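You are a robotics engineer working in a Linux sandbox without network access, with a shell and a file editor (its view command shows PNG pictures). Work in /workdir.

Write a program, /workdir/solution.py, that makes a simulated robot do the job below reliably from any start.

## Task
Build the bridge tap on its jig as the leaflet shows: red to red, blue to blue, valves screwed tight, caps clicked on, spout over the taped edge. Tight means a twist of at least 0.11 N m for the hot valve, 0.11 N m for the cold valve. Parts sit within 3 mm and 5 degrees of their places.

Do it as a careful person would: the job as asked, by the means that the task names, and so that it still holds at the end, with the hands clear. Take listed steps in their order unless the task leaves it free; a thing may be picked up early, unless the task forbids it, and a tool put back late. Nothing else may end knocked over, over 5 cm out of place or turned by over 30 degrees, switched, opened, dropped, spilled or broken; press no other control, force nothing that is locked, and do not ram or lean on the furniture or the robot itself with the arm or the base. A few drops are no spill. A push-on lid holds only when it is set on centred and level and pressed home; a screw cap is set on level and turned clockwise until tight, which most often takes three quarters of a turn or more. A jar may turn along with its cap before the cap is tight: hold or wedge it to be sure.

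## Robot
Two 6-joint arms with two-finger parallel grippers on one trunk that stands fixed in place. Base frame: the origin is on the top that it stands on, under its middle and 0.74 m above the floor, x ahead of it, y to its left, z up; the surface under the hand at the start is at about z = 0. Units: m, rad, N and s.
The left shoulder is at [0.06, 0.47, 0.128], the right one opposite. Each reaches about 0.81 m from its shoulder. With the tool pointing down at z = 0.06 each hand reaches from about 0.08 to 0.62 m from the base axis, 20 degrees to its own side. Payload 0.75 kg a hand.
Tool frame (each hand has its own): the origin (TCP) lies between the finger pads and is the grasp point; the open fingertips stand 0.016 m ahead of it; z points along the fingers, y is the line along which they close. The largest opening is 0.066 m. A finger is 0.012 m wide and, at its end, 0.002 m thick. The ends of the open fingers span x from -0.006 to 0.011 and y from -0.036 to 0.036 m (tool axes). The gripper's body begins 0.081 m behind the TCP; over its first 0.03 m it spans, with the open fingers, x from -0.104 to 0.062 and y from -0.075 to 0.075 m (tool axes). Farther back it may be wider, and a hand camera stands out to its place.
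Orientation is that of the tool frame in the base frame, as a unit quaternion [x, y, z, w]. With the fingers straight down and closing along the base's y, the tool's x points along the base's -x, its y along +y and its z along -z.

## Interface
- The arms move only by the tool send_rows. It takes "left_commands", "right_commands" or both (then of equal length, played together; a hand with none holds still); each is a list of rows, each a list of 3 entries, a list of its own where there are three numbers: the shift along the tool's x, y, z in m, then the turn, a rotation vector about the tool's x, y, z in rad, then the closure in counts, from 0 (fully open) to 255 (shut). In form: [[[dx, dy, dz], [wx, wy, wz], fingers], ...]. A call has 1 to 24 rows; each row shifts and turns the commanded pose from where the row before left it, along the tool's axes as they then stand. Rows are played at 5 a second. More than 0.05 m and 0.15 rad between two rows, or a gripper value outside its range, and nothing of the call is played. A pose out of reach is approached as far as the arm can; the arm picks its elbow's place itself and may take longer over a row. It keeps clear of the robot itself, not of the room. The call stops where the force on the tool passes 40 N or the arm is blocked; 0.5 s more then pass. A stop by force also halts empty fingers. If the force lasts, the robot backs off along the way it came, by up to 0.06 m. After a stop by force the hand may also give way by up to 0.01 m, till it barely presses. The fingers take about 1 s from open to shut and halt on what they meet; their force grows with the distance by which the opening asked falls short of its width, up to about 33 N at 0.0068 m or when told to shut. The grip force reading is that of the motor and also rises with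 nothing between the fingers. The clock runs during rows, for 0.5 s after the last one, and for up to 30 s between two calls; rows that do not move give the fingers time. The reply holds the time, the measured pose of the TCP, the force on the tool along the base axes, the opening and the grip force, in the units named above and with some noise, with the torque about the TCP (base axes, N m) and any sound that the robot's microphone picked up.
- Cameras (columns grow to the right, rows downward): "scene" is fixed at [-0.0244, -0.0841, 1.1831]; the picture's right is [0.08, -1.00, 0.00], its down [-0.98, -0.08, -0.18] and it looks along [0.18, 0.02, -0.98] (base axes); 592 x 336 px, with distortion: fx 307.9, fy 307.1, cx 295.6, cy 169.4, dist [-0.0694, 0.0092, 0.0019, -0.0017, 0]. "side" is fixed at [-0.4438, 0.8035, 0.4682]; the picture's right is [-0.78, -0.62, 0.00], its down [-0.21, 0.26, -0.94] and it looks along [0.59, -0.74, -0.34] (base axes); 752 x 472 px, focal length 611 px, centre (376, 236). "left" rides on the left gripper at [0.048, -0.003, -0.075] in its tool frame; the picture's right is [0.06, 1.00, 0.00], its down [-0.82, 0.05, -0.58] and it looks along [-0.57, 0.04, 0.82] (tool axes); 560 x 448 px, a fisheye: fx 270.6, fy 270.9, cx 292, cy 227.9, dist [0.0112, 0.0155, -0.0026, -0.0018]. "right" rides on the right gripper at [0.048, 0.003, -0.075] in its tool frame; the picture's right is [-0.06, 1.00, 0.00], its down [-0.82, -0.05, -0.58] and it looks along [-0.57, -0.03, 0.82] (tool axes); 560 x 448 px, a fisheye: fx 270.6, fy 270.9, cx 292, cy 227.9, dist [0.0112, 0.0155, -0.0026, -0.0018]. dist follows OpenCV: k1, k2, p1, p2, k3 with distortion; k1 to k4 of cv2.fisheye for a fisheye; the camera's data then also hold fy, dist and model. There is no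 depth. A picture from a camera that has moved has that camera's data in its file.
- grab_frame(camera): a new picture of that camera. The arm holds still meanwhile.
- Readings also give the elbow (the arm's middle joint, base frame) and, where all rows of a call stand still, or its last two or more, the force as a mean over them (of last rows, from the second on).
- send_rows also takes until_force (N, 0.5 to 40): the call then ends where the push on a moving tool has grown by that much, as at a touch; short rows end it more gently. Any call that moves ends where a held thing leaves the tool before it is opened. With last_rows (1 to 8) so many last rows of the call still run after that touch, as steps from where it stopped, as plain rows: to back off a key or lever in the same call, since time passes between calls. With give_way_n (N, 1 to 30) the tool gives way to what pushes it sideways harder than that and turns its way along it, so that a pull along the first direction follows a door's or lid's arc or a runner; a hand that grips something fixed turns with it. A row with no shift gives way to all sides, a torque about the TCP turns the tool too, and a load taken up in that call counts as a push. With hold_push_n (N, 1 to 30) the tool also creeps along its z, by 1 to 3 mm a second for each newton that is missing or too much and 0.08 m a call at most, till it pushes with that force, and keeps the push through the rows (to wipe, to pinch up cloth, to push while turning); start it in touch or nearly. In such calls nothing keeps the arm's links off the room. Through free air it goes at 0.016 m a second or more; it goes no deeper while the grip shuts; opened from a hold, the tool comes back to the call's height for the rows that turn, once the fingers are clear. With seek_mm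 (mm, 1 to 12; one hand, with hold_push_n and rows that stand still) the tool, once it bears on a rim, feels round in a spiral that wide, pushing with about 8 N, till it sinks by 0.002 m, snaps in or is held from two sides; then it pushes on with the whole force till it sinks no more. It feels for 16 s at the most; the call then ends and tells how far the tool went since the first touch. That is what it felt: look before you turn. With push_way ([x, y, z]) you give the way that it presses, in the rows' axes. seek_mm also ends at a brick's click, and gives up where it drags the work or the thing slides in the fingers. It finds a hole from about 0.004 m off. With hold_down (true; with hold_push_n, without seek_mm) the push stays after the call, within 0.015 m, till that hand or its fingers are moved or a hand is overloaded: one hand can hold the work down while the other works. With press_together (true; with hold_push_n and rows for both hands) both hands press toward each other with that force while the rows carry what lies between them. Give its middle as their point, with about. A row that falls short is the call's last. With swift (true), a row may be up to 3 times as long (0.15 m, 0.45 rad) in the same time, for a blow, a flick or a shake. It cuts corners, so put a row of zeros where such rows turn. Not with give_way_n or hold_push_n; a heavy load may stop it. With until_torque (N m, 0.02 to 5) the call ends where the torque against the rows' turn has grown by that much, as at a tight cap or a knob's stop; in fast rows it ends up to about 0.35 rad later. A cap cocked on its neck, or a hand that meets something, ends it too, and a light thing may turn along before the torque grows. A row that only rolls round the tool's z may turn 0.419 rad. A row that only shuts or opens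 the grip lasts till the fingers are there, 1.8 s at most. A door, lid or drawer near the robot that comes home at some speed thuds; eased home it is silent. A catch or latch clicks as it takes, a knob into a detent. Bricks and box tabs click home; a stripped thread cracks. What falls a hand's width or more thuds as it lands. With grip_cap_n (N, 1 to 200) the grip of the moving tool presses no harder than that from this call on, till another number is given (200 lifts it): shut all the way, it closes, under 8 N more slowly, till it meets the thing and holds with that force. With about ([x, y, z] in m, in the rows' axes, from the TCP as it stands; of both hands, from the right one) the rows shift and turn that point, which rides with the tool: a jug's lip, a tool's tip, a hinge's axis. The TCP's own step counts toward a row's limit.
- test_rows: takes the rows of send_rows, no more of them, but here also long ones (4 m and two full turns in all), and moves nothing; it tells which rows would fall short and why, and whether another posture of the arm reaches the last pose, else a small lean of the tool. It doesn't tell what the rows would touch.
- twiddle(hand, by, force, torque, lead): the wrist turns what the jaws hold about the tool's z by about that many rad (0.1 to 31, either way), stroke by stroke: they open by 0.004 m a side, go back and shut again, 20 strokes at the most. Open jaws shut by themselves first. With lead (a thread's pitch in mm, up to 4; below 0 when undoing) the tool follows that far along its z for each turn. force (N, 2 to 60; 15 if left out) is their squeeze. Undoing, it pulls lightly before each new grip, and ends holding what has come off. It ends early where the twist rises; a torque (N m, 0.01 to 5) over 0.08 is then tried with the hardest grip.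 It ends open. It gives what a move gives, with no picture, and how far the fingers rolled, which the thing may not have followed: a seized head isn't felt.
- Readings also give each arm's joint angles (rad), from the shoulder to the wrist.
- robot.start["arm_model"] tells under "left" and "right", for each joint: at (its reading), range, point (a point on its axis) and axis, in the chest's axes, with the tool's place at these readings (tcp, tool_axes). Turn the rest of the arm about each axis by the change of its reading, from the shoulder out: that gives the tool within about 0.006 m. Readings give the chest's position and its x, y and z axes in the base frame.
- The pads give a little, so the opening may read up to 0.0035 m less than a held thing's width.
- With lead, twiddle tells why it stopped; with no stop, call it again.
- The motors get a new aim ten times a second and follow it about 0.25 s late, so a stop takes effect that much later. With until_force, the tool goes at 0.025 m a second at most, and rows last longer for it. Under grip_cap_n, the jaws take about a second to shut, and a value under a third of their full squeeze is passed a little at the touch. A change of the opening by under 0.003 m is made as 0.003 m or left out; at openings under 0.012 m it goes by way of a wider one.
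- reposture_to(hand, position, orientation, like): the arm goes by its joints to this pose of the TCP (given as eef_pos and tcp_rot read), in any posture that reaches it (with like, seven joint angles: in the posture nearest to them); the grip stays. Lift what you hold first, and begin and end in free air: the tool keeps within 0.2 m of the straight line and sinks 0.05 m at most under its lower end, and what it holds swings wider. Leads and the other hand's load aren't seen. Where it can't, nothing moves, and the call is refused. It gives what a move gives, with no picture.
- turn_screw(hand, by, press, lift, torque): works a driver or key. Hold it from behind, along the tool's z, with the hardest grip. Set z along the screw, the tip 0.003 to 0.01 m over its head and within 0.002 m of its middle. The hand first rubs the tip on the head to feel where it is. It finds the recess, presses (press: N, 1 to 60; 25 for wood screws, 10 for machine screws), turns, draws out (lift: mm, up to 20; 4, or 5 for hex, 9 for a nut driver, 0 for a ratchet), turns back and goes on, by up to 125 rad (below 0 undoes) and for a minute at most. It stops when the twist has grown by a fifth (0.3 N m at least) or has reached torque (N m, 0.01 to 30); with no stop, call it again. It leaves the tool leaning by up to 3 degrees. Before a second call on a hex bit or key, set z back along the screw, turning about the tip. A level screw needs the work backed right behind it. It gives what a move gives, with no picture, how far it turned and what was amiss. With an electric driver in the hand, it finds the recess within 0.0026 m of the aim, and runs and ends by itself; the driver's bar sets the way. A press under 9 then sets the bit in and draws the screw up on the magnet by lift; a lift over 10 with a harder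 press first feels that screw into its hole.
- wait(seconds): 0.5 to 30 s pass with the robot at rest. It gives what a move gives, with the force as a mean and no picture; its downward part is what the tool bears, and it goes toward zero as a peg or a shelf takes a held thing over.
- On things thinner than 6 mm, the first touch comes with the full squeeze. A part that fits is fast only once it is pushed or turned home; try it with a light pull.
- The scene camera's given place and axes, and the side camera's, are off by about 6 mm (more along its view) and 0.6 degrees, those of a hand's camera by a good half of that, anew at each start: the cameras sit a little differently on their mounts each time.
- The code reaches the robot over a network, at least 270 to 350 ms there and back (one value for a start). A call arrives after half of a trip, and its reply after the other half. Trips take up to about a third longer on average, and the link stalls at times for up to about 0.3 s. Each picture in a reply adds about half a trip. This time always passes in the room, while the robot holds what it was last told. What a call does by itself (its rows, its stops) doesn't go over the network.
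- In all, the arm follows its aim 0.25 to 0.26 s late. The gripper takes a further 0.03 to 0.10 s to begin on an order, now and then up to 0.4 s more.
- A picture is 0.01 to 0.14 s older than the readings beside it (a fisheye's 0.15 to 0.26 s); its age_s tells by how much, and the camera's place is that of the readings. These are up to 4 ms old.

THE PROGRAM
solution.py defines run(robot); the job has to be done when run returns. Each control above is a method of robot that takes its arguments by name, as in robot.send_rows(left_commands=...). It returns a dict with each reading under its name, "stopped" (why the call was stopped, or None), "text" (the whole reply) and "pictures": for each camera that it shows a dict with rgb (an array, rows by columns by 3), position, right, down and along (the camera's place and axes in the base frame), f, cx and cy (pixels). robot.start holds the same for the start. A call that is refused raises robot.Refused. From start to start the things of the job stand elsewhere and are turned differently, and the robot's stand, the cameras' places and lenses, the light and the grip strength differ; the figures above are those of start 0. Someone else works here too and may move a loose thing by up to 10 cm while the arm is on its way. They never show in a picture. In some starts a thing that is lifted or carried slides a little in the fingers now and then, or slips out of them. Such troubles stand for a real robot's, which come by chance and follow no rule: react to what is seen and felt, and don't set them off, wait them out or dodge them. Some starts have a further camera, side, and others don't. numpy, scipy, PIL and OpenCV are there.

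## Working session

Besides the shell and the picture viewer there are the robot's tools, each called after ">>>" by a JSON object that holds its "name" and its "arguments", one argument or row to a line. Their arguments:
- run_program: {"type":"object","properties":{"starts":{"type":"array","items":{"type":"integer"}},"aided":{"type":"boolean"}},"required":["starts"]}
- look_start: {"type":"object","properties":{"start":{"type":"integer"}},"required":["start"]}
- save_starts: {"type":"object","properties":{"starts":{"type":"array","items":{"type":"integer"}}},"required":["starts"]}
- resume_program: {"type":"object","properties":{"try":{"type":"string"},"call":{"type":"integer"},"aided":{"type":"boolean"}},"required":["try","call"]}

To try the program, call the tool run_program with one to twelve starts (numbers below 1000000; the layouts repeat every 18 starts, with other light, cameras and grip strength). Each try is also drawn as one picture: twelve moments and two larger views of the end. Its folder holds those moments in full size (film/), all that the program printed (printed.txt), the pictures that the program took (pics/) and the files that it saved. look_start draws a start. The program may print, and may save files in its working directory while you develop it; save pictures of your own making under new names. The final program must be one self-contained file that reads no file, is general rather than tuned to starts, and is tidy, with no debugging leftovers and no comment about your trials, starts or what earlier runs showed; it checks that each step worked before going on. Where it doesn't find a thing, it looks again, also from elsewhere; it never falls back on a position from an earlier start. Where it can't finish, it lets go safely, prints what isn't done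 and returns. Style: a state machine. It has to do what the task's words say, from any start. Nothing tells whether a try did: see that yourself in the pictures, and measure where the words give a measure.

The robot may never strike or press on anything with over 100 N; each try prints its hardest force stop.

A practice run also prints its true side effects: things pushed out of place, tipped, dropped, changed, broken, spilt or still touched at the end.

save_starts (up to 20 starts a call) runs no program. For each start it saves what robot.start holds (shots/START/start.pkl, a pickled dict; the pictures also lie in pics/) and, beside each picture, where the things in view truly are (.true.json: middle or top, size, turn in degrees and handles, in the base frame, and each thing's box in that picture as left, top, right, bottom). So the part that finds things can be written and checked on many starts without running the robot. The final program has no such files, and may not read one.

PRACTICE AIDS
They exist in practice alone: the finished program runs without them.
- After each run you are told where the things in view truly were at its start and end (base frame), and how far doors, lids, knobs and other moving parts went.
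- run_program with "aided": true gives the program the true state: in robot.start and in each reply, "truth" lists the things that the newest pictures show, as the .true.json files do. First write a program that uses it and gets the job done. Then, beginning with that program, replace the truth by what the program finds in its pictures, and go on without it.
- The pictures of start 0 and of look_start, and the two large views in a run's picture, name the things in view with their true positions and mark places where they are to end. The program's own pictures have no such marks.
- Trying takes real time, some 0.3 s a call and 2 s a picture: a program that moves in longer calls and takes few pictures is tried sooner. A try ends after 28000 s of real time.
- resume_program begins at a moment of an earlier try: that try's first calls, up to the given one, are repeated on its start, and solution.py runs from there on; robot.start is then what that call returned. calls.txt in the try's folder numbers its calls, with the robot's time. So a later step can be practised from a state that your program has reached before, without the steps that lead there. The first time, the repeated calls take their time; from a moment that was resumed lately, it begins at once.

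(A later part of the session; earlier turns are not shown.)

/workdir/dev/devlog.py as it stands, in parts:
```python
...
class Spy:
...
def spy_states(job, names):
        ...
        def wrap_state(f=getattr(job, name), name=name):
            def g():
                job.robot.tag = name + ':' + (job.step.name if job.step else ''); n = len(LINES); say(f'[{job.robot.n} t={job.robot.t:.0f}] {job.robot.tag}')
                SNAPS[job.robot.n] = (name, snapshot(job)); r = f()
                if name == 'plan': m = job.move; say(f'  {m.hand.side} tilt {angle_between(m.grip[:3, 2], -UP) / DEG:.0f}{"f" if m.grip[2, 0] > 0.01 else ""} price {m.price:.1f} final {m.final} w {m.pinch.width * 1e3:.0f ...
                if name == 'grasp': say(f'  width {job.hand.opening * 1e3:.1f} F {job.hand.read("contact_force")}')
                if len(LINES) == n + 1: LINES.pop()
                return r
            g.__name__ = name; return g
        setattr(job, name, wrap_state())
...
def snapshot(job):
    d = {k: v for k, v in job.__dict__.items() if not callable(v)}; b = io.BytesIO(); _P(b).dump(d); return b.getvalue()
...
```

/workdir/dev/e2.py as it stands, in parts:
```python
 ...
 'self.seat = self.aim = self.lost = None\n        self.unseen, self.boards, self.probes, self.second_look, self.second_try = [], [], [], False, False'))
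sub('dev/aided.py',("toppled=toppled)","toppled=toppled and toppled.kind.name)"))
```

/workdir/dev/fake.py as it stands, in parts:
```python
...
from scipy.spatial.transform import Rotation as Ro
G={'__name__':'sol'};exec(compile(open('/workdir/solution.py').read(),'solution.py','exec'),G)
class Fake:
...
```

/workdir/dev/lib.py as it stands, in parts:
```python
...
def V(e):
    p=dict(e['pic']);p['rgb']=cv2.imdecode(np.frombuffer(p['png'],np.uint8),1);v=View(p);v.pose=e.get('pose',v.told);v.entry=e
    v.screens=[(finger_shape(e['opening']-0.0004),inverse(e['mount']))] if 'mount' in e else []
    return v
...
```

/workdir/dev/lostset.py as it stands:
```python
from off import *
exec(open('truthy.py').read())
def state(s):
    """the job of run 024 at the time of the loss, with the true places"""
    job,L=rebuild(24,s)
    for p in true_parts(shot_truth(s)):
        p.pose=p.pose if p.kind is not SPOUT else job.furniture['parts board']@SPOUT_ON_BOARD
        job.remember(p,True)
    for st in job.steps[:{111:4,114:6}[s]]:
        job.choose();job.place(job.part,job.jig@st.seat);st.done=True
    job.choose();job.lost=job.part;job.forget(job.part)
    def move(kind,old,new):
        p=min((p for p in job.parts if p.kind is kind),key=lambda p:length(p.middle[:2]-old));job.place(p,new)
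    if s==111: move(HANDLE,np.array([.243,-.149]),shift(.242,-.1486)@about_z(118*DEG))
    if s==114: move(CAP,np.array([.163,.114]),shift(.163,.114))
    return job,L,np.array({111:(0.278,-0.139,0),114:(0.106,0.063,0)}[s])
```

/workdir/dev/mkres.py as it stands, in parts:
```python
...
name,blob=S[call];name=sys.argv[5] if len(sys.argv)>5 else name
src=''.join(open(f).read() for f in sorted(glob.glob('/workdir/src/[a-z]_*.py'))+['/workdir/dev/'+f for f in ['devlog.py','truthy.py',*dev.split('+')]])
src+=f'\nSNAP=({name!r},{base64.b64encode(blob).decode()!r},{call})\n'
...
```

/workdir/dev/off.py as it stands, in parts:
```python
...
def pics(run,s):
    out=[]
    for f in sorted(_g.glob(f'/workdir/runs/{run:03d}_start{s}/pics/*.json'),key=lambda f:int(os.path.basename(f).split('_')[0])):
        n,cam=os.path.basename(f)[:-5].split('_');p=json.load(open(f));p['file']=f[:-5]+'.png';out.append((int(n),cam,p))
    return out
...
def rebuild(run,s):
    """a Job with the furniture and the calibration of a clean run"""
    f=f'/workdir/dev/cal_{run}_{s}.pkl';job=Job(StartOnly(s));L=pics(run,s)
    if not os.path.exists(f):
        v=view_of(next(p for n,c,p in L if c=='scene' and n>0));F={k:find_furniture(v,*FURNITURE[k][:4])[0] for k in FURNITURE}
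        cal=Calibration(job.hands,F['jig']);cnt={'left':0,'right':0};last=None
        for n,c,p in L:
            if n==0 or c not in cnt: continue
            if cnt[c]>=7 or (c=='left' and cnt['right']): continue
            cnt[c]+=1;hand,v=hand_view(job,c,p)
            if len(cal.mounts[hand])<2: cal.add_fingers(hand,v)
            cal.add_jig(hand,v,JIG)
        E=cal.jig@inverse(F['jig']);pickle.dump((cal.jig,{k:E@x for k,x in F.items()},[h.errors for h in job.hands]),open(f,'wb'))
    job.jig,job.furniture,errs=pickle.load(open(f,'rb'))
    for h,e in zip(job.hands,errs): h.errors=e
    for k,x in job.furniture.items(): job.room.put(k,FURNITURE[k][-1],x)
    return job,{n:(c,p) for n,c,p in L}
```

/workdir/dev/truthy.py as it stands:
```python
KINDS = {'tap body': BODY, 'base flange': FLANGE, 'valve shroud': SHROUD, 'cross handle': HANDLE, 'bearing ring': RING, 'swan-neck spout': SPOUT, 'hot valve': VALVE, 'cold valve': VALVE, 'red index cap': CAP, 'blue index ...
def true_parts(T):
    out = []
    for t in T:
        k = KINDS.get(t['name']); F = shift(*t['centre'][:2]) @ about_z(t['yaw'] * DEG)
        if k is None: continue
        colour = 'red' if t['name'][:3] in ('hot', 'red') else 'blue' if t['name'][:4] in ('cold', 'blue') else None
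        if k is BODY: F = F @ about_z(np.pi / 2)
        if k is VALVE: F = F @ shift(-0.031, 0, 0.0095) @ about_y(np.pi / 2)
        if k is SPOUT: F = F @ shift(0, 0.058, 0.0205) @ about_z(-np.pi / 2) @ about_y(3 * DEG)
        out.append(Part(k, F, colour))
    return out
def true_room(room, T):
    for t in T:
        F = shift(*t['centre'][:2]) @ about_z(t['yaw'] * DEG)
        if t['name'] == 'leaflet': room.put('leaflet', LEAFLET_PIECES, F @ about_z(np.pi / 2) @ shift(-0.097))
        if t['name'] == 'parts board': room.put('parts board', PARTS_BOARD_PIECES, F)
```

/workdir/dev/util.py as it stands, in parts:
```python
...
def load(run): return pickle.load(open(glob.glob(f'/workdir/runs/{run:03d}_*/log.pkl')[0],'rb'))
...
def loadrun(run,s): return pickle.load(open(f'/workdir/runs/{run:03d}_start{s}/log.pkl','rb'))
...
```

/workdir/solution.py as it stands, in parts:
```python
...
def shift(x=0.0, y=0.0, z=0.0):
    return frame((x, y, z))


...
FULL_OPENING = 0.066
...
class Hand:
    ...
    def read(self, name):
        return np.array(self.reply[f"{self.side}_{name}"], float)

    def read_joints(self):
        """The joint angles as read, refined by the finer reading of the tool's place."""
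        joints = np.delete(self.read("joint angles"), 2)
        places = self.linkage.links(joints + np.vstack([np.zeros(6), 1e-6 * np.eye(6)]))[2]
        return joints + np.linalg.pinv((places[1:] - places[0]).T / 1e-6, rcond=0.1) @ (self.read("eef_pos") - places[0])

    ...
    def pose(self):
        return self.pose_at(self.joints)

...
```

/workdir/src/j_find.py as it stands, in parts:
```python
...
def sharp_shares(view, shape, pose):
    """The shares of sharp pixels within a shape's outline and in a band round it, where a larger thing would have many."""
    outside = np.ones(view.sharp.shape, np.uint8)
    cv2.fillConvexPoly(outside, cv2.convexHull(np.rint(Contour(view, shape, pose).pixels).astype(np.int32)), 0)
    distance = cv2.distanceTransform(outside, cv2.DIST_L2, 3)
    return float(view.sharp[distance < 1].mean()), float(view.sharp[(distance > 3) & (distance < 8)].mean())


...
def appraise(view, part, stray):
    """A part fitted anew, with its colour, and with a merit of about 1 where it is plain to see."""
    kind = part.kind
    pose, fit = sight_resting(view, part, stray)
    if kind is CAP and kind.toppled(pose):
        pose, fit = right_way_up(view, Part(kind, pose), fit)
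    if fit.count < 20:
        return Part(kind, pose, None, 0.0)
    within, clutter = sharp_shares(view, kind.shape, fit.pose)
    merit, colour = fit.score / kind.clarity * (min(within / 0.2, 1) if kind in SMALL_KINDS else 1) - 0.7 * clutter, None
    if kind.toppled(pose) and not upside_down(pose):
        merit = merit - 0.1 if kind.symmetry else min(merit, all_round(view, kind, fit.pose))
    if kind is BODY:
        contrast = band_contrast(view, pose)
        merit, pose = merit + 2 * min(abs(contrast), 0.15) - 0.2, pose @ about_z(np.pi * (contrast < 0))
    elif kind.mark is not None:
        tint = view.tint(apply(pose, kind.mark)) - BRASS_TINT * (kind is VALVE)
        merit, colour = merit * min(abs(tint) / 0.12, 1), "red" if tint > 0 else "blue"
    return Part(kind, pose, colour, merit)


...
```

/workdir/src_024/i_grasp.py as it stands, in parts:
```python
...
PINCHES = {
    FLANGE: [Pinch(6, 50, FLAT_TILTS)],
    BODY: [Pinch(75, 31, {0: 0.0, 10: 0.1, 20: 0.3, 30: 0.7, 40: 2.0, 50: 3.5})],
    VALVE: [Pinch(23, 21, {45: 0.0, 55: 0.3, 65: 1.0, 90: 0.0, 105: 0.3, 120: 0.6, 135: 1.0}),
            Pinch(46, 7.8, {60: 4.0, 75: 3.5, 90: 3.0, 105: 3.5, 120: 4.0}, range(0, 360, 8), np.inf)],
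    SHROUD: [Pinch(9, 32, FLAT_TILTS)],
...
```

```bash
cd /workdir && grep -n -i "left the tool\|stopped" runs/024_start111/calls.txt | cut -c1-220 | head; grep -n -i "left the tool\|stopped" runs/024_start114/calls.txt | cut -c1-220| head -20; head -5 runs/024_start114/calls.txt | cut -c1-200; cat > dev/v2.py <<'EOF'
# merits of the true parts in the surveys of run 023, with the present appraise
from lib import *
import sys
out=[]
for s in map(int,sys.argv[1:]):
    L=loadrun(23,s)['log']
    for e in L:
        if e['kind']=='pic' and 'spots' in e and e['cam']!='scene' and not e.get('toppled'):
            v=V(e)
            for f in e['fits']:
                k=next((k for k in PINCHES if k.name==f['name']),None)
                if k is None or f['score']<0.6: continue
                w,c=sharp_shares(v,k.shape,f['pose'])
                out.append((k.name,e['tag'].split(':')[0],f['score'],w))
import collections
D=collections.defaultdict(list)
for n,t,sc,w in out: D[n,t].append((w,sc))
for k in sorted(D): 
    a=np.array(sorted(D[k]));print(k,len(a),a[:4].round(2).tolist())
EOF
cd dev; OMP_NUM_THREADS=1 python3 v2.py 90 91 93 95 97 98 101 102 103 104 106 107
```

```text
1 5.2 s send_rows
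2 10.4 s send_rows
3 10.8 s grab_frame
4 24.9 s send_rows
5 25.3 s grab_frame
('base flange', 'examine') 4 [[0.55, 0.71], [0.55, 0.92], [0.58, 0.74], [0.58, 0.96]]
('base flange', 'search') 29 [[0.52, 0.98], [0.55, 0.84], [0.6, 0.94], [0.6, 0.93]]
('bearing ring', 'examine') 1 [[0.59, 0.84]]
('bearing ring', 'search') 14 [[0.7, 1.03], [0.7, 1.04], [0.7, 1.07], [0.7, 1.0]]
('cross handle', 'search') 27 [[0.44, 1.06], [0.45, 1.0], [0.45, 1.06], [0.5, 1.03]]
('index cap', 'search') 25 [[0.82, 1.18], [0.85, 1.2], [0.86, 1.15], [0.87, 1.12]]
('tap body', 'search') 2 [[0.42, 0.91], [0.49, 1.1]]
('valve', 'examine') 6 [[0.69, 1.03], [0.69, 0.72], [0.7, 0.95], [0.7, 0.74]]
('valve', 'search') 28 [[0.69, 1.04], [0.72, 1.04], [0.74, 0.87], [0.74, 0.99]]
('valve shroud', 'search') 29 [[0.61, 0.61], [0.61, 0.65], [0.64, 0.65], [0.64, 1.1]]
```

```bash
cd /workdir && sed -i 's|min(within / 0.2, 1)|min(within / 0.3, 1)|' src/j_find.py && cd dev && cat > v3.py <<'EOF'
from off import *
import sys
s=int(sys.argv[1]);P=[x for x in pics(24,s) if x[0]>0]
C=[l.split() for l in open(f'/workdir/runs/024_start{s}/calls.txt')]
G=[c for c in C if c[3]=='grab_frame'];print(len(P),len(G))
for (n,cam,p),c in zip(P,G):
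    if int(sys.argv[2])<=int(c[0])<=int(sys.argv[3]): print('pic',n,'call',c[0],c[1],cam,np.round(np.array(p['position'])*1e3),np.round(p['along'],2))
EOF
python3 v3.py 111 290 480; python3 v3.py 114 480 760
```

```text
255 255
pic 341 call 297 703.5 right [146.  56. 121.] [ 0.37 -0.43 -0.83]
pic 355 call 311 740.1 left [135.  77. 129.] [ 0.09 -0.12 -0.99]
pic 371 call 326 772.0 left [172. -23. 314.] [-0.45 -0.02 -0.89]
pic 373 call 328 779.2 left [100. 164. 178.] [ 0.   -0.13 -0.99]
pic 377 call 331 788.8 left [376.   5. 312.] [-0.36  0.24 -0.9 ]
pic 379 call 333 794.9 left [ 58. 124. 320.] [-0.31  0.47 -0.83]
pic 381 call 335 798.6 left [112. 179. 184.] [-0.39  0.58 -0.71]
pic 387 call 341 818.7 right [  55. -206.  299.] [ 0.37 -0.02 -0.93]
pic 391 call 344 831.1 left [382. 230. 315.] [-0.09  0.39 -0.92]
pic 393 call 346 835.4 left [343. 359. 148.] [-0.47  0.76 -0.45]
pic 397 call 350 848.9 right [ 507. -189.  294.] [ 0.01 -0.22 -0.97]
pic 400 call 353 859.3 right [ 277. -366.  296.] [-0.07  0.47 -0.88]
pic 403 call 356 869.2 left [129. 362. 316.] [ 0.42 -0.02 -0.91]
pic 407 call 359 877.3 left [524. 139. 292.] [-0.06  0.04 -1.  ]
pic 409 call 361 880.5 left [398. 127. 316.] [-0.09  0.38 -0.92]
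pic 411 call 363 884.1 left [535. 220. 311.] [-0.2   0.13 -0.97]
pic 416 call 368 901.5 right [ 540. -183.  284.] [-0.3   0.04 -0.95]
pic 421 call 373 918.0 left [551. 193. 303.] [-0.14  0.2  -0.97]
pic 426 call 377 928.0 right [ 269. -537.  292.] [ 0.55  0.21 -0.8 ]
pic 429 call 380 936.7 right [ -49. -215.  294.] [ 0.31  0.23 -0.92]
pic 432 call 383 946.7 right [523. -63. 285.] [-0.3  -0.03 -0.95]
pic 437 call 388 966.3 left [544. 219. 301.] [-0.28 -0.03 -0.96]
pic 439 call 390 972.6 left [294. 567. 314.] [-0.4  -0.41 -0.82]
pic 443 call 393 980.9 left [491.  81. 284.] [-0.12 -0.03 -0.99]
pic 446 call 396 989.4 left [531. 364. 300.] [ 0.54 -0.48 -0.69]
pic 449 call 399 997.3 right [ 196. -542.  295.] [ 0.44  0.03 -0.9 ]
pic 452 call 402 1005.6 right [ 578. -197.  274.] [-0.05 -0.05 -1.  ]
pic 455 call 405 1017.2 left [462. 533. 309.] [-0.21 -0.4  -0.89]
pic 457 call 407 1021.2 left [552. 450. 248.] [ 0.17 -0.9  -0.4 ]
pic 462 call 411 1034.2 right [ 607. -533.  293.] [-0.34 -0.21 -0.92]
pic 466 call 415 1045.4 left [151. 540. 314.] [ 0.45 -0.01 -0.89]
pic 469 call 418 1055.1 left [256.   3. 338.] [ 0.27  0.49 -0.83]
pic 471 call 420 1059.7 left [308. -38. 332.] [-0.08  0.23 -0.97]
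pic 473 call 422 1064.5 left [276. 131. 353.] [-0.09  0.37 -0.93]
pic 476 call 425 1075.4 right [ 369. -288.  313.] [ 0.   -0.21 -0.98]
pic 479 call 428 1084.3 right [181. -88. 293.] [ 0.62  0.51 -0.6 ]
pic 484 call 432 1096.8 left [362. 222. 334.] [ 0.23  0.07 -0.97]
pic 487 call 435 1106.7 left [408.  36. 321.] [-0.1  -0.03 -0.99]
pic 490 call 438 1115.0 left [166.  93. 317.] [ 0.2  -0.39 -0.9 ]
pic 492 call 440 1119.9 left [330.  94. 298.] [ 0.65 -0.26 -0.72]
pic 494 call 442 1124.9 left [190. 230. 312.] [ 0.14 -0.27 -0.95]
pic 496 call 444 1131.5 left [131. -67. 308.] [ 0.1   0.22 -0.97]
pic 499 call 447 1140.3 left [384. 297. 312.] [ 0.07 -0.47 -0.88]
pic 504 call 451 1154.1 right [ 457. -161.  282.] [-0.31  0.05 -0.95]
pic 509 call 456 1171.3 left [537. 202. 299.] [-0.22  0.14 -0.97]
pic 512 call 459 1179.2 left [248. 486. 318.] [ 0.43  0.12 -0.9 ]
pic 516 call 463 1188.8 right [  69. -267.  297.] [ 0.19  0.35 -0.92]
pic 519 call 466 1201.0 left [ 66. 337. 314.] [ 0.32 -0.29 -0.9 ]
pic 523 call 469 1211.1 left [523. 139. 303.] [-0.27  0.05 -0.96]
pic 525 call 471 1214.8 left [576. 195. 304.] [-0.45 -0.02 -0.89]
pic 530 call 476 1235.1 right [521. -62. 286.] [-0.28 -0.06 -0.96]
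pic 532 call 478 1238.2 right [495.   6. 212.] [-0.14  0.   -0.99]
238 238
pic 540 call 486 1099.9 right [164. -57. 302.] [-0.05  0.59 -0.81]
pic 542 call 488 1105.8 right [ 66.  60. 143.] [ 0.86  0.27 -0.42]
pic 550 call 495 1134.0 left [121. 134. 129.] [ 0.09 -0.13 -0.99]
pic 561 call 506 1156.7 left [164. 143.  70.] [-0.67 -0.71 -0.21]
pic 570 call 515 1172.2 left [205. 109. 150.] [-0.82 -0.35 -0.45]
pic 574 call 518 1182.1 left [196. 164.  67.] [-0.65 -0.74 -0.17]
pic 579 call 523 1193.8 left [103.  67. 307.] [ 0.39 -0.23 -0.89]
pic 581 call 525 1200.5 left [ 35. 175. 134.] [ 0.5  -0.84 -0.23]
pic 585 call 528 1238.7 left [ 57.  55. 308.] [ 0.54  0.23 -0.81]
pic 587 call 530 1245.6 left [ 85. 167. 154.] [ 0.2 -0.9 -0.4]
pic 590 call 533 1254.3 left [ 49. -30. 299.] [ 0.2   0.2  -0.96]
pic 592 call 535 1258.2 left [ 16.  95. 306.] [ 0.26  0.12 -0.96]
pic 594 call 537 1264.4 left [416.  32. 300.] [-0.14  0.57 -0.81]
pic 597 call 540 1272.8 left [205. 362. 314.] [ 0.43  0.19 -0.89]
pic 601 call 544 1285.9 right [354. -94. 301.] [-0.37  0.21 -0.9 ]
pic 604 call 547 1295.0 right [ -14. -252.  312.] [ 0.42  0.12 -0.9 ]
pic 609 call 551 1307.7 left [128. 322. 312.] [ 0.34  0.33 -0.88]
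pic 611 call 553 1314.0 left [535. 316. 302.] [-0.08  0.27 -0.96]
pic 613 call 555 1319.3 left [253.   4. 297.] [ 0.12  0.27 -0.95]
pic 617 call 559 1331.7 right [ 192. -440.  308.] [ 0.18  0.56 -0.81]
pic 620 call 562 1339.9 right [ 557. -274.  305.] [-0.28  0.33 -0.9 ]
pic 622 call 564 1344.4 right [540. -57. 245.] [-0.25 -0.02 -0.97]
pic 627 call 569 1364.6 left [526. 118. 300.] [-0.23  0.07 -0.97]
pic 633 call 574 1382.1 right [ 539. -178.  281.] [-0.09 -0.04 -1.  ]
pic 638 call 579 1397.2 left [557. 190. 297.] [-0.16  0.23 -0.96]
pic 642 call 583 1407.5 right [ 236. -544.  307.] [ 0.31 -0.32 -0.9 ]
pic 645 call 586 1415.8 right [ 570. -360.  240.] [ 0.23  0.88 -0.42]
pic 648 call 589 1426.4 right [530. -34. 284.] [-0.08 -0.04 -1.  ]
pic 650 call 591 1432.6 right [ 596. -452.  310.] [-0.39 -0.06 -0.92]
pic 652 call 593 1436.8 right [ 558. -171.  301.] [-0.16 -0.19 -0.97]
pic 655 call 596 1445.9 left [148. 542. 314.] [ 0.38  0.22 -0.9 ]
pic 659 call 599 1453.9 left [599. 523. 299.] [-0.23  0.16 -0.96]
pic 662 call 602 1463.9 left [557. 317. 269.] [ 0.21 -0.77 -0.6 ]
pic 665 call 605 1474.7 right [ 516. -602.  298.] [ 0.16  0.56 -0.82]
pic 668 call 608 1483.5 right [233.  26. 324.] [-0.22 -0.12 -0.97]
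pic 671 call 611 1496.0 right [162.  36. 180.] [ 0.66 -0.61 -0.44]
pic 673 call 613 1503.1 right [315. -18. 339.] [ 0.28 -0.29 -0.91]
pic 677 call 617 1516.8 left [316. 156. 334.] [ 0.4   0.22 -0.89]
pic 680 call 620 1527.6 left [234. -29. 332.] [-0.19  0.14 -0.97]
pic 685 call 624 1543.5 right [ 383. -211.  322.] [ 0.05 -0.56 -0.82]
pic 687 call 626 1547.5 right [473. -95. 318.] [-0.08 -0.04 -1.  ]
pic 689 call 628 1552.6 right [ 452. -326.  336.] [ 0.19 -0.37 -0.91]
pic 692 call 631 1560.8 right [172.  45. 299.] [ 0.3  -0.31 -0.9 ]
pic 694 call 633 1566.1 right [420.  24. 301.] [-0.1  -0.22 -0.97]
pic 699 call 638 1582.0 left [ 90. 188. 305.] [ 0.44 -0.09 -0.89]
pic 703 call 642 1595.2 right [ 167. -165.  303.] [ 0.36  0.23 -0.9 ]
pic 707 call 646 1610.0 left [434. 279. 310.] [-0.4  -0.02 -0.92]
pic 710 call 648 1614.4 left [577. 219. 256.] [-0.41 -0.02 -0.91]
pic 712 call 650 1618.2 left [472.  -6. 293.] [-0.06  0.   -1.  ]
pic 715 call 653 1628.4 left [309. 438. 314.] [ 0.44 -0.1  -0.89]
pic 718 call 656 1636.7 right [ 104. -271.  302.] [ 0.27 -0.05 -0.96]
pic 722 call 660 1651.1 left [-50. 227. 306.] [-0.14 -0.39 -0.91]
pic 725 call 663 1660.7 left [550. 139. 291.] [-0.26  0.07 -0.96]
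pic 729 call 667 1676.0 right [ 559. -338.  273.] [ 0.22  0.79 -0.57]
pic 733 call 671 1692.1 left [551. 101. 298.] [-0.24  0.07 -0.97]
pic 738 call 675 1706.9 right [ 490. -360.  300.] [ 0.24 -0.52 -0.82]
pic 740 call 677 1712.0 right [ 534. -176.  285.] [-0.08 -0.04 -1.  ]
pic 744 call 681 1725.2 left [569. 347. 239.] [ 0.22 -0.87 -0.45]
pic 748 call 685 1737.7 right [ 559. -172.  296.] [-0.17 -0.19 -0.97]
pic 751 call 688 1746.8 left [186. 513. 315.] [ 0.37 -0.21 -0.91]
pic 754 call 691 1752.8 right [ 195. -436.  308.] [ 0.44 -0.05 -0.9 ]
pic 758 call 695 1763.9 left [-16. 346. 310.] [ 0.39 -0.24 -0.89]
pic 761 call 698 1773.4 left [530. 134. 286.] [-0.07  0.08 -0.99]
pic 763 call 700 1778.3 left [598. 531. 301.] [-0.36  0.24 -0.9 ]
pic 769 call 705 1795.8 right [ 525. -136.  298.] [-0.21  0.14 -0.97]
pic 771 call 707 1800.9 right [ 636. -443.  303.] [-0.37  0.21 -0.9 ]
pic 776 call 712 1818.1 left [609. 478. 300.] [-0.26  0.08 -0.96]
pic 780 call 716 1831.2 right [ 128. -570.  309.] [ 0.04 -0.44 -0.9 ]
pic 783 call 719 1841.1 right [ 476. -557.  306.] [-0.27  0.31 -0.91]
pic 786 call 722 1848.9 right [239.   9. 323.] [-0.22 -0.12 -0.97]
pic 789 call 725 1861.0 right [119.  17. 157.] [ 0.89 -0.36 -0.27]
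pic 791 call 727 1867.9 right [319.  -1. 338.] [-0.1  -0.2  -0.97]
pic 796 call 732 1884.1 left [374. 198. 322.] [-0.49 -0.47 -0.73]
pic 798 call 734 1889.1 left [222. -45. 334.] [-0.22  0.05 -0.97]
pic 803 call 738 1904.3 right [ 435. -282.  325.] [ 0.17 -0.39 -0.91]
pic 805 call 740 1908.4 right [ 385. -327.  336.] [-0.1  -0.39 -0.91]
pic 809 call 744 1920.7 left [526. 184. 326.] [-0.24  0.37 -0.9 ]
pic 813 call 748 1930.4 left [166.  33. 309.] [ 0.43  0.2  -0.88]
pic 816 call 751 1940.5 left [424. 189. 121.] [-0.12 -0.95 -0.28]
pic 818 call 753 1946.9 left [375.  -7. 305.] [-0.19  0.15 -0.97]
pic 821 call 756 1956.0 left [326. 252. 314.] [ 0.38 -0.25 -0.89]
pic 824 call 759 1964.3 left [ 91. -56. 294.] [ 0.13  0.26 -0.96]
```

```bash
cd /workdir && sed -n 311,326p runs/024_start111/calls.txt | tr '\n' ';'; echo; sed -n 468,486p runs/024_start114/calls.txt | tr '\n' ';'; cd dev; python3 v3.py 114 440 486; cat > mklost.py <<'EOF'
# usage: mklost.py start call -> solution.py that goes on from the natural drop of run 024
import sys,glob
s,call=int(sys.argv[1]),int(sys.argv[2])
G={'__name__':'solution'}
import types;m=types.ModuleType('solution');sys.modules['solution']=m;G=m.__dict__
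src=''.join(open(f).read() for f in sorted(glob.glob('/workdir/src/[a-z]_*.py'))+['/workdir/dev/'+f for f in ['devlog.py','truthy.py','aided.py']])
exec(src,G)
exec('''
import glob as _g,json,os
def shot_truth(n):
    T={}
    for f in _g.glob(f'/workdir/shots/{n%18}/pics/*.true.json'):
        j=json.load(open(f))
        for t in (j if isinstance(j,list) else j['things']): T[(t['name'],tuple(t['centre']))]=t
    return list(T.values())
''',G)
exec(open('off.py').read().replace('from lib import *',''),G)
exec(open('lostset.py').read().replace('from off import *',''),G)
G['s']=s
exec('''
job,L,_=state(s)
spy=Spy(job.robot);job.robot=spy
for h in job.hands: h.robot=spy
job.hand=job.hands[s==114]
blob=base64.b64encode(snapshot(job)).decode()
''',G)
src+=f'''
SNAP=('start_search',{G["blob"]!r},{call})
_resume=resume
def resume(robot):
    job=_resume(robot)
    for h in job.hands:
        h.reply={{k:v for k,v in robot.start.items() if k!='pictures'}};h.joints=h.read_joints();h.closure=int(round(255*(1-h.opening/FULL_OPENING)))
    job.step.part=None;job.step.troubles=1;job.lost.pose=shift(*job.hand.pose[:3,3])
    return job
'''
open('/workdir/solution.py','w').write(src);compile(src,'s','exec');print('ok')
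EOF
python3 mklost.py 111 324
```

```text
311 740.1 s grab_frame;312 742.2 s send_rows;313 744.1 s send_rows;314 745.5 s send_rows;315 747.0 s send_rows;316 748.5 s send_rows;317 749.9 s send_rows;318 751.4 s send_rows;319 752.8 s send_rows;320 754.9 s send_rows;321 760.4 s send_rows;322 762.1 s send_rows;323 764.2 s send_rows;324 766.0 s send_rows;325 771.7 s send_rows;326 772.0 s grab_frame;
468 1060.2 s grab_frame;469 1066.1 s send_rows;470 1067.3 s send_rows;471 1072.0 s send_rows;472 1076.3 s send_rows;473 1076.6 s grab_frame;474 1078.4 s send_rows;475 1080.2 s send_rows;476 1081.7 s send_rows;477 1083.5 s send_rows;478 1085.0 s send_rows;479 1086.4 s send_rows;480 1088.6 s send_rows;481 1091.7 s send_rows;482 1093.3 s send_rows;483 1095.4 s send_rows;484 1097.0 s send_rows;485 1099.5 s send_rows;486 1099.9 s grab_frame;238 238
pic 494 call 441 1015.4 left [194. 331. 137.] [ 0.45 -0.37 -0.82]
pic 503 call 450 1032.6 left [262. 173. 304.] [ 0.35 -0.46 -0.81]
pic 511 call 458 1045.0 left [260. 171. 273.] [ 0.36 -0.45 -0.82]
pic 516 call 463 1053.5 left [259. 174. 233.] [ 0.36 -0.48 -0.8 ]
pic 522 call 468 1060.2 left [254. 179. 289.] [ 0.37 -0.5  -0.78]
pic 527 call 473 1076.6 right [145. -52. 123.] [ 0.24  0.67 -0.7 ]
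pic 540 call 486 1099.9 right [164. -57. 302.] [-0.05  0.59 -0.81]
ok
```

>>> {"name": "resume_program", "arguments": {
  "try": "024_start111",
  "call": 324
}}

```text
start 111: the program ran to its end; ended at 1519 s after 373 calls; force stops 0; side effects: none; picture: runs/026_start111/film.png
truly, at the start (base frame, m): tap body middle [0.163, 0.297, 0.061], turned 8.0 degrees; base flange middle [0.433, 0.072, 0.008], turned 41.0 degrees; valve shroud middle [0.293, 0.459, 0.012], turned 138.0 degrees; cross handle middle [0.245, -0.148, 0.008], turned 45.0 degrees; base flange middle [0.35, 0.369, 0.008], turned 18.0 degrees; valve shroud middle [0.091, 0.229, 0.012], turned 157.0 degrees; cross handle middle [0.059, -0.149, 0.008], turned 20.0 degrees; bearing ring middle [0.131, -0.007, 0.005], turned 8.0 degrees; swan-neck spout middle [0.36, -0.239, 0.116], turned -88.0 degrees; hot valve middle [0.119, 0.016, 0.011], turned 110.0 degrees; red index cap middle [0.175, -0.056, 0.007], turned -157.0 degrees; cold valve middle [0.565, -0.22, 0.01], turned 95.0 degrees; blue index cap middle [0.252, -0.306, 0.007], turned 144.0 degrees; parts board middle [0.376, -0.183, 0.025], turned -87.0 degrees; leaflet middle [0.599, 0.083, 0.133], turned -88.0 degrees; mug middle [0.65, -0.5, 0.048], turned -160.0 degrees
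truly, at the end (base frame, m): tap body middle [0.29, 0.1, 0.107], turned -90.0 degrees; base flange middle [0.29, 0.009, 0.038], turned 26.0 degrees; valve shroud middle [0.29, 0.19, 0.153], turned 90.0 degrees; cross handle middle [0.29, 0.19, 0.172], turned 87.0 degrees; base flange middle [0.29, 0.19, 0.038], turned -11.0 degrees; valve shroud middle [0.29, 0.01, 0.153], turned 45.0 degrees; cross handle middle [0.29, 0.009, 0.172], turned 0.0 degrees; bearing ring middle [0.29, 0.1, 0.136], turned 0.0 degrees; swan-neck spout middle [0.233, 0.099, 0.235], turned -89.0 degrees; hot valve middle [0.29, 0.19, 0.156], turned -147.0 degrees; red index cap middle [0.29, 0.19, 0.187], turned 179.0 degrees; cold valve middle [0.29, 0.01, 0.156], turned -165.0 degrees; blue index cap middle [0.29, 0.01, 0.187], turned 76.0 degrees
valve (blue): the part is not between the fingers
```

```bash
cd /workdir && grep -v "settle\|^  #[0-9]* fit assembly" runs/026_start111/trace.txt | cut -c1-210 | head -70
```

```text
[324 t=0] search:valve (blue)
  #326 view at [149.4  62.3 310. ] 231 spots 1 kinds 0.0 s
[326 t=770] search:valve (blue)
  #328 view at [148.6 119.9 305.1] 178 spots 1 kinds 0.1 s
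  #328 SEEN valve blue [ 279.  -140.3    8.9] lean 93 merit 0.59 kept  
[328 t=774] examine:valve (blue)
  #330 fit valve 0.51 n=154 sur=3.0 d=[-5.9  5.3  6. ] r=[ -6.7   7.4 -12.7]
  #330 SEEN valve blue [ 277.6 -140.     9.5] lean 103 merit 0.76 kept sure 
  #330 SEEN valve blue [ 277.6 -139.3   10.5] lean 101 merit 0.73 ignored  
[330 t=778] plan:valve (blue)
  right tilt 90 price 7.3 final False w 21+15
[330 t=778] approach:valve (blue)
  #336 fit valve 0.70 n=151 sur=1.2 d=[-0.3  2.5  2.5] r=[ 0.4  3.7 -2.1]
[336 t=801] grasp:valve (blue)
  #346 {} ['stopped in row 6 (right hand): the held thing left the tool'] F=[-1.1, -0.2, -2.7] w=0.0 z=0.066
  TROUBLE the part is not between the fingers
[348 t=821] search:valve (blue)
  #351 view at [ 228.  -134.1  310.2] 290 spots 1 kinds 0.3 s
  #351 SEEN valve blue [ 280.3 -131.8    9.5] lean 91 merit 0.91 kept  
[351 t=825] examine:valve (blue)
  #353 fit valve 0.64 n=122 sur=0.4 d=[-0.9  0.9 -0.2] r=[-0.4  0.4 -1.9]
  #353 SEEN valve blue [ 280.2 -131.6    9. ] lean 92 merit 0.96 kept sure 
  #353 SEEN valve blue [ 280.2 -131.5    9.3] lean 91 merit 0.95 ignored  
[353 t=831] plan:valve (blue)
  right tilt 90 price 6.5 final False w 21+15
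[353 t=831] approach:valve (blue)
  #356 fit valve 0.60 n=151 sur=0.4 d=[ 0.3 -0.1 -0. ] r=[ 0.6 -0.8  0.4]
[356 t=842] grasp:valve (blue)
  width 18.4 F [ 0.   0.3 -4.1]
[365 t=858] set_down:valve (blue)
  #367 fit valve 0.63 n=128 sur=0.6 d=[0.2 0.1 0.4] r=[ 0.7 -0.9 -0.2]
  #367 fit valve 0.63 n=127 sur=2.6 d=[0.4 0.3 5.9] r=[ 0.9 -1.2 -0.2]
  #367 fit valve 0.41 n=135 sur=3.2 d=[ 2.3  1.9 -2. ] r=[  9.8 -10.4   0.1]
[374 t=875] plan:valve (blue)
  left tilt 45f price 1.1 final True w 21+15
[374 t=875] approach:valve (blue)
  #380 fit valve 0.52 n=141 sur=1.7 d=[ 0.8 -7.6 -0.9] r=[-4.1 -2.7 -0.5]
[380 t=897] grasp:valve (blue)
  width 20.6 F [-1.1  0.6 -3.4]
[391 t=922] align:valve (blue)
  #392 fit valve 0.59 n=105 sur=1.5 d=[-1.3 -0.2  1.6] r=[-2.   2.4  0.4]
  #392 fit valve 0.46 n=110 sur=1.3 d=[-0.2  0.6  1.8] r=[-0.9  0.9  0.1]
  #392 fit valve 0.41 n=102 sur=2.1 d=[-3.5 -1.7  2.8] r=[-3.1  4.3  0.9]
[399 t=934] enter:valve (blue)
  #401 fit valve 0.57 n=108 sur=0.2 d=[-0.1  0.   0.3] r=[-0.   0.3  0.1]
  #401 fit valve 0.57 n=107 sur=2.1 d=[-0.2 -0.3  5.2] r=[-0.1  0.1 -0.1]
  #401 fit valve 0.43 n=101 sur=0.6 d=[-0.6 -0.8  1.4] r=[-1.   0.8 -0.2]
  entered withdraw depth 3.5 lean 0.6
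[402 t=938] align:valve (blue)
  #403 fit valve 0.60 n=112 sur=0.9 d=[1.4 1.2 1.4] r=[ 1.6 -1.9 -0.6]
  #403 fit valve 0.58 n=113 sur=2.8 d=[1.4 1.1 6.7] r=[ 1.6 -2.  -0.5]
  #403 fit valve 0.47 n=101 sur=1.0 d=[0.3 0.2 2.5] r=[ 0.2 -0.4 -0.1]
[404 t=941] enter:valve (blue)
  #406 fit valve 0.58 n=112 sur=0.1 d=[ 0.   0.1 -0.1] r=[ 0.1 -0.1 -0. ]
  #406 fit valve 0.57 n=114 sur=2.2 d=[ 0.  -0.1  5.4] r=[ 0.1 -0.1 -0.4]
  entered insert depth 7.2 lean 1.1
[406 t=943] insert:valve (blue)
  #407 {'hold_push_n': 5} [] F=[0.3, 3.9, 8.5] w=0.0182 z=0.1624
  #408 fit valve 0.60 n=114 sur=0.1 d=[0.1 0.1 0. ] r=[ 0.2 -0.4 -0.2]
[408 t=946] release:valve (blue)
  foot-seat [ 0.1 -0.7  5.5] lean 0.2
[412 t=953] check:valve (blue)
  #413 fit valve 0.63 n=125 sur=1.8 d=[-0.4 -0.1  3.3] r=[ 0.8 -0.5 14.7]
  #413 fit valve 0.64 n=125 sur=1.7 d=[-0.2 -0.2 -2.5] r=[ 0.4 -0.1 15.3]
  #413 fit valve 0.64 n=125 sur=2.6 d=[-0.1 -0.1 -8.5] r=[ 0.1  0.1 15.7]
  CHECK seen [ 0.3 -0.3  3.3 -0.   0.9 14.7] screw
[413 t=953] screw:valve (blue)
  #440 {'until_torque': 0.08} ['stopped in row 4 (left hand): the torque grew by the amount asked'] F=[0.6, -0.3, 0.4] w=0.0182 z=0.1634
  TIGHTEN True [0.19, 0.21, 0.22, 0.19, 0.24, 0.34] 0.0184
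[450 t=1027] check:valve (blue)
```

```bash
cd /workdir/dev && python3 mklost.py 114 484
```

```text
ok
```

>>> {"name": "resume_program", "arguments": {
  "try": "024_start114",
  "call": 484
}}

```text
start 114: the program ran to its end; ended at 1645 s after 257 calls; force stops 0; side effects: none; picture: runs/027_start114/film.png
truly, at the start (base frame, m): tap body middle [0.29, 0.417, 0.061], turned 169.0 degrees; base flange middle [0.402, 0.248, 0.008], turned 144.0 degrees; valve shroud middle [0.229, 0.303, 0.012], turned 107.0 degrees; cross handle middle [0.166, -0.157, 0.008], turned 166.0 degrees; base flange middle [0.429, 0.084, 0.008], turned 83.0 degrees; valve shroud middle [0.169, 0.009, 0.012], turned 103.0 degrees; cross handle middle [0.375, -0.409, 0.008], turned -106.0 degrees; bearing ring middle [0.17, -0.06, 0.005], turned -23.0 degrees; swan-neck spout middle [0.382, -0.299, 0.116], turned -92.0 degrees; hot valve middle [0.417, -0.011, 0.01], turned 169.0 degrees; red index cap middle [0.152, -0.313, 0.007], turned -133.0 degrees; cold valve middle [0.27, -0.327, 0.01], turned 64.0 degrees; blue index cap middle [0.164, 0.111, 0.007], turned 140.0 degrees; parts board middle [0.402, -0.244, 0.025], turned -92.0 degrees; leaflet middle [0.604, -0.015, 0.133], turned -91.0 degrees
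truly, at the end (base frame, m): tap body middle [0.29, 0.05, 0.107], turned -90.0 degrees; base flange middle [0.29, 0.14, 0.038], turned 100.0 degrees; valve shroud middle [0.29, 0.14, 0.153], turned 92.0 degrees; cross handle middle [0.29, 0.139, 0.172], turned 179.0 degrees; base flange middle [0.29, -0.04, 0.038], turned 59.0 degrees; valve shroud middle [0.29, -0.04, 0.153], turned 138.0 degrees; cross handle middle [0.29, -0.04, 0.172], turned -89.0 degrees; bearing ring middle [0.29, 0.049, 0.136], turned 75.0 degrees; swan-neck spout middle [0.233, 0.049, 0.235], turned -89.0 degrees; hot valve middle [0.29, 0.14, 0.156], turned 59.0 degrees; red index cap middle [0.29, 0.14, 0.187], turned 27.0 degrees; cold valve middle [0.29, -0.04, 0.156], turned 5.0 degrees; blue index cap middle [0.29, -0.04, 0.187], turned 131.0 degrees; parts board middle [0.402, -0.244, 0.025], turned -92.0 degrees
```

```bash
cd /workdir && grep -v "settle\|^  #[0-9]* fit assembly" runs/027_start114/trace.txt | cut -c1-190 | head -60; cat runs/027_start114/printed.txt
```

```text
[484 t=0] search:valve shroud (blue)
  #486 view at [167.1 -58.1 299.9] 242 spots 1 kinds 0.1 s
  #486 SEEN valve shroud None [168.1  89.   11.6] lean 178 merit 0.90 kept  
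[486 t=1100] examine:valve shroud (blue)
  #488 fit valve shroud 0.67 n=115 sur=0.9 d=[ 2.4  0.7 -1.4] r=[-0.8 -1.8 -0.3]
  #488 SEEN valve shroud None [170.9  89.5  10.3] lean 177 merit 0.92 ignored  
  #488 SEEN valve shroud None [169.1  88.9  11.8] lean 179 merit 0.95 kept sure 
[488 t=1106] plan:valve shroud (blue)
  left tilt 140 price 6.8 final False w 32+15
[488 t=1106] approach:valve shroud (blue)
  #494 fit valve shroud 0.62 n=126 sur=0.4 d=[ 0.3  0.2 -0.5] r=[ 1.2 -0.2  0. ]
[494 t=1133] grasp:valve shroud (blue)
  width 30.4 F [ 0.3 -3.8 -0.5]
[502 t=1147] set_down:valve shroud (blue)
  #505 fit valve shroud 0.81 n=118 sur=0.4 d=[0.  0.  0.1] r=[-1.2 -1.1  0.1]
  #505 fit valve shroud 0.81 n=118 sur=2.5 d=[ 0. -0.  6.] r=[-1.1 -1.1  0.1]
  #505 fit valve shroud 0.36 n=115 sur=4.4 d=[ 6.1 -5.7  3.3] r=[-10.9 -11.5   0.6]
[511 t=1167] examine:valve shroud (blue)
  #514 fit valve shroud 0.67 n=106 sur=0.9 d=[-0.2  2.6 -1.2] r=[ 0.4  0.4 -4.6]
  #514 SEEN valve shroud None [99.1 71.9 14.7] lean 91 merit 0.64 kept sure 
  #514 SEEN valve shroud None [99.  71.6 14.4] lean 90 merit 0.64 ignored  
[514 t=1172] plan:valve shroud (blue)
  right tilt 40f price 5.1 final True w 32+15
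[514 t=1172] approach:valve shroud (blue)
  #520 fit valve shroud 0.89 n=70 sur=1.0 d=[-1.4  0.5  1.7] r=[-0.8 -0.7 -0.5]
[520 t=1194] grasp:valve shroud (blue)
  width 30.2 F [ 0.9  2.4 -2. ]
[532 t=1218] align:valve shroud (blue)
  #533 fit valve shroud 0.76 n=60 sur=0.5 d=[-0.1  0.2  1. ] r=[ 0.2 -0.1 -0.1]
  #533 fit valve shroud 0.71 n=57 sur=1.4 d=[-0.2  0.3  3.2] r=[ 0.4  1.8 -0.3]
  #533 fit valve shroud 0.45 n=50 sur=2.3 d=[4.8 0.3 4.1] r=[ 0.2 -7.2 -0. ]
[535 t=1222] enter:valve shroud (blue)
  #537 fit valve shroud 0.79 n=60 sur=0.1 d=[ 0.  -0.   0.2] r=[ 0.   0.3 -0. ]
  #537 fit valve shroud 0.78 n=60 sur=2.3 d=[0.1 0.1 5.6] r=[ 0.2  0.5 -0.1]
  #537 fit valve shroud 0.48 n=50 sur=1.8 d=[ 4.4 -0.2  2.8] r=[-0.4 -5.5  0.2]
  entered insert depth 4.5 lean 1.0
[537 t=1224] insert:valve shroud (blue)
  #541 {'hold_push_n': 5} [] F=[-1.8, 0.4, 6.6] w=0.0302 z=0.1557
  #542 fit valve shroud 0.75 n=54 sur=0.4 d=[ 0.1  0.1 -0.9] r=[ 0.5 -0.2 -0.3]
[542 t=1232] release:valve shroud (blue)
  foot-seat [0.6 0.6 0. ] lean 1.1
[546 t=1239] check:valve shroud (blue)
  #547 fit valve shroud 0.62 n=62 sur=1.0 d=[-0.5  0.1 -0.2] r=[ 1.2  0.7 -0. ]
  #547 fit valve shroud 0.58 n=61 sur=1.9 d=[-0.7  0.  -6. ] r=[ 0.9  0.2 -0. ]
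  #547 fit valve shroud 0.61 n=63 sur=3.3 d=[ -1.   -0.  -11.4] r=[-0.9 -1.5  0. ]
  #547 fit valve shroud 0.10 n=65 sur=1.8 d=[0.1 1.  3.6] r=[-1.6  0.3 -0. ]
  #547 fit valve shroud 0.28 n=63 sur=1.7 d=[-0.1  0.5 -5.7] r=[ 0.6 -1.   0. ]
  #547 fit valve shroud 0.13 n=66 sur=0.7 d=[ 0.1 -0.1  2.8] r=[0.3 0.  0. ]
  #547 fit valve shroud 0.15 n=66 sur=0.9 d=[-0.3 -0.1 -2.6] r=[ 0.2 -0.8  0. ]
  #547 fit valve shroud 0.14 n=64 sur=0.6 d=[-0.2  0.1 -0.1] r=[-0.5  0.9 -0. ]
  CHECK seen [ 0.  -0.5 -0.2 -1.   1.  -0. ] tick_off
[547 t=1239] plan:cross handle (red)
  left tilt 20 price 2.0 final True w 21+15
[547 t=1239] approach:cross handle (red)
  #553 fit cross handle 0.52 n=180 sur=0.5 d=[-4.  -0.9  0.1] r=[-0.   0.   0.1]
[553 t=1262] grasp:cross handle (red)
  width 22.9 F [-0.3 -1.1 -3. ]
[565 t=1291] align:cross handle (red)
  #566 fit cross handle 0.65 n=154 sur=1.5 d=[ 0.2 -0.1  0. ] r=[-4.4 -5.5 -0.5]
  #566 fit cross handle 0.65 n=154 sur=2.8 d=[ 0.5 -0.1  5.8] r=[-4.4 -5.5 -0.5]
```

```bash
cd /workdir && for f in runs/0{1[4-9],2}*/printed.txt; do if [ -s $f ]; then echo "$(dirname $f | cut -c6-): $(sed -e 's/the part //; s/(stopped in row.*held thing left.*/DROP/; s/the \(left\|right\) arm did not arrive//' $f | cut -c1-70 | tr '\n' '|' | cut -c1-330)"; fi; done | tail -62
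```

```text
014_start37: 10 0.4 [0.069 0.368 0.4   0.199] False raise -0.092 False slow -0.102 |10 0.46 [0.127 0.427 0.459 0.201] False raise -0.096 False slow -0.097|10 0.49 [0.156 0.456 0.49  0.202] False raise -0.098 False slow -0.102|10 0.52 [0.188 0.487 0.52  0.197] False raise -0.102 False slow -0.094|10 0.55 [0.221 0.515 0.549 0.203] False raise 
015_start54: valve shroud (red): is not where it was|
015_start55: valve (blue): is not where it was|
015_start56: cross handle (red):  DROP|
015_start57: cross handle (red): is not between the fingers|cross handle (blue): is not between the fingers|
015_start61: cross handle (red): no hand can bring the cross handle to its place|
015_start64: valve (red): is not where it was|valve (red):  DROP|valve (red): is not to be seen|valve (red): no hand can bring the valve to its place|valve (red): is not to be seen|valve (red): is not to be seen|valve (red): no hand can bring the valve to its place|Not done: valve (red), valve (blue), valve shroud (red), valve shroud |
015_start66: spout: does not sit right|spout: does not sit right|
015_start68: valve (blue): the fingers do not find the valve's flats|valve shroud (red): no hand can bring the valve shroud to its place|valve shroud (red): no hand can bring the valve shroud to its place|valve shroud (red): no hand can bring the valve shroud to its place|valve shroud (red): no hand can bring the valve shroud to its place|va
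015_start71: base flange (red): is not between the fingers|
016_start63: ENDED set_down:valve shroud (red) AttributeError("'NoneType' object ha|
018_start63: base flange (blue): has shifted in the fingers|base flange (blue): has shifted in the fingers|base flange (blue):  DROP|base flange (blue): has shifted in the fingers|base flange (blue): has shifted in the fingers|base flange (blue): is not between the fingers|base flange (blue): is not between the fingers|Not done: base flange 
019_start63: base flange (blue): is not between the fingers|valve shroud (red): is not between the fingers|valve shroud (red):  DROP|valve shroud (red): is not where it was|cross handle (blue): is not between the fingers|index cap (blue): does not go on|index cap (blue): does not go on|index cap (blue): there is no place to set down|index ca
020_start63: index cap (blue):  (it fell short)|index cap (blue):  (it fell short)|index cap (blue):  (it fell short)|index cap (blue):  (it fell short)|index cap (blue):  (it fell short)|Not done: index cap (blue), bearing ring, spout|
022_start74: base flange (blue):  DROP|
022_start76: cross handle (red): is not where it was|
022_start77: valve (red): is not where it was|
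022_start80: base flange (red): is not where it was|base flange (blue): is not between the fingers|index cap (blue): has shifted in the fingers|index cap (blue): has shifted in the fingers|index cap (blue):  (stopped in row 13 (right hand): the force on the t|index cap (blue): is not to be seen|index cap (blue): is not to be seen|index cap (
022_start81: valve (red): is not where it was|
022_start86: index cap (red): is not where it was|
022_start88: base flange (blue): is not to be seen|
023_start102: base flange (blue): is not between the fingers|
023_start103: cross handle (red): the fingers do not get round the part|
023_start104: valve (blue): the fingers do not find the valve's flats|spout: does not go on|
023_start107: cross handle (red):  DROP|bearing ring: is not where it was|
023_start90: valve (red): is not between the fingers|
023_start95: valve (red): is not where it was|
023_start97: valve shroud (blue): is not between the fingers|
024_start108: valve shroud (blue): is not where it was|
024_start111: valve (blue):  DROP|valve (blue): is not to be seen|valve (blue): is not to be seen|valve (blue): is not to be seen|valve (blue): is not to be seen|valve (blue): the fingers do not get round the part|valve (blue): is not to be seen|Not done: valve (blue), valve shroud (red), valve shroud (blue), cross|
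024_start114: base flange (blue): is not between the fingers|base flange (blue):  DROP|base flange (blue): is not where it was|valve shroud (blue):  DROP|valve shroud (blue): is not where it was|valve shroud (blue): no hand can bring the valve shroud to its place|valve shroud (blue): is not to be seen|valve shroud (blue): is not to be seen|va
024_start118: base flange (blue): is not where it was|
024_start122: index cap (blue): is not where it was|
024_start125: valve shroud (red): is not where it was|cross handle (blue): does not sit right|
026_start111: valve (blue): is not between the fingers|
```

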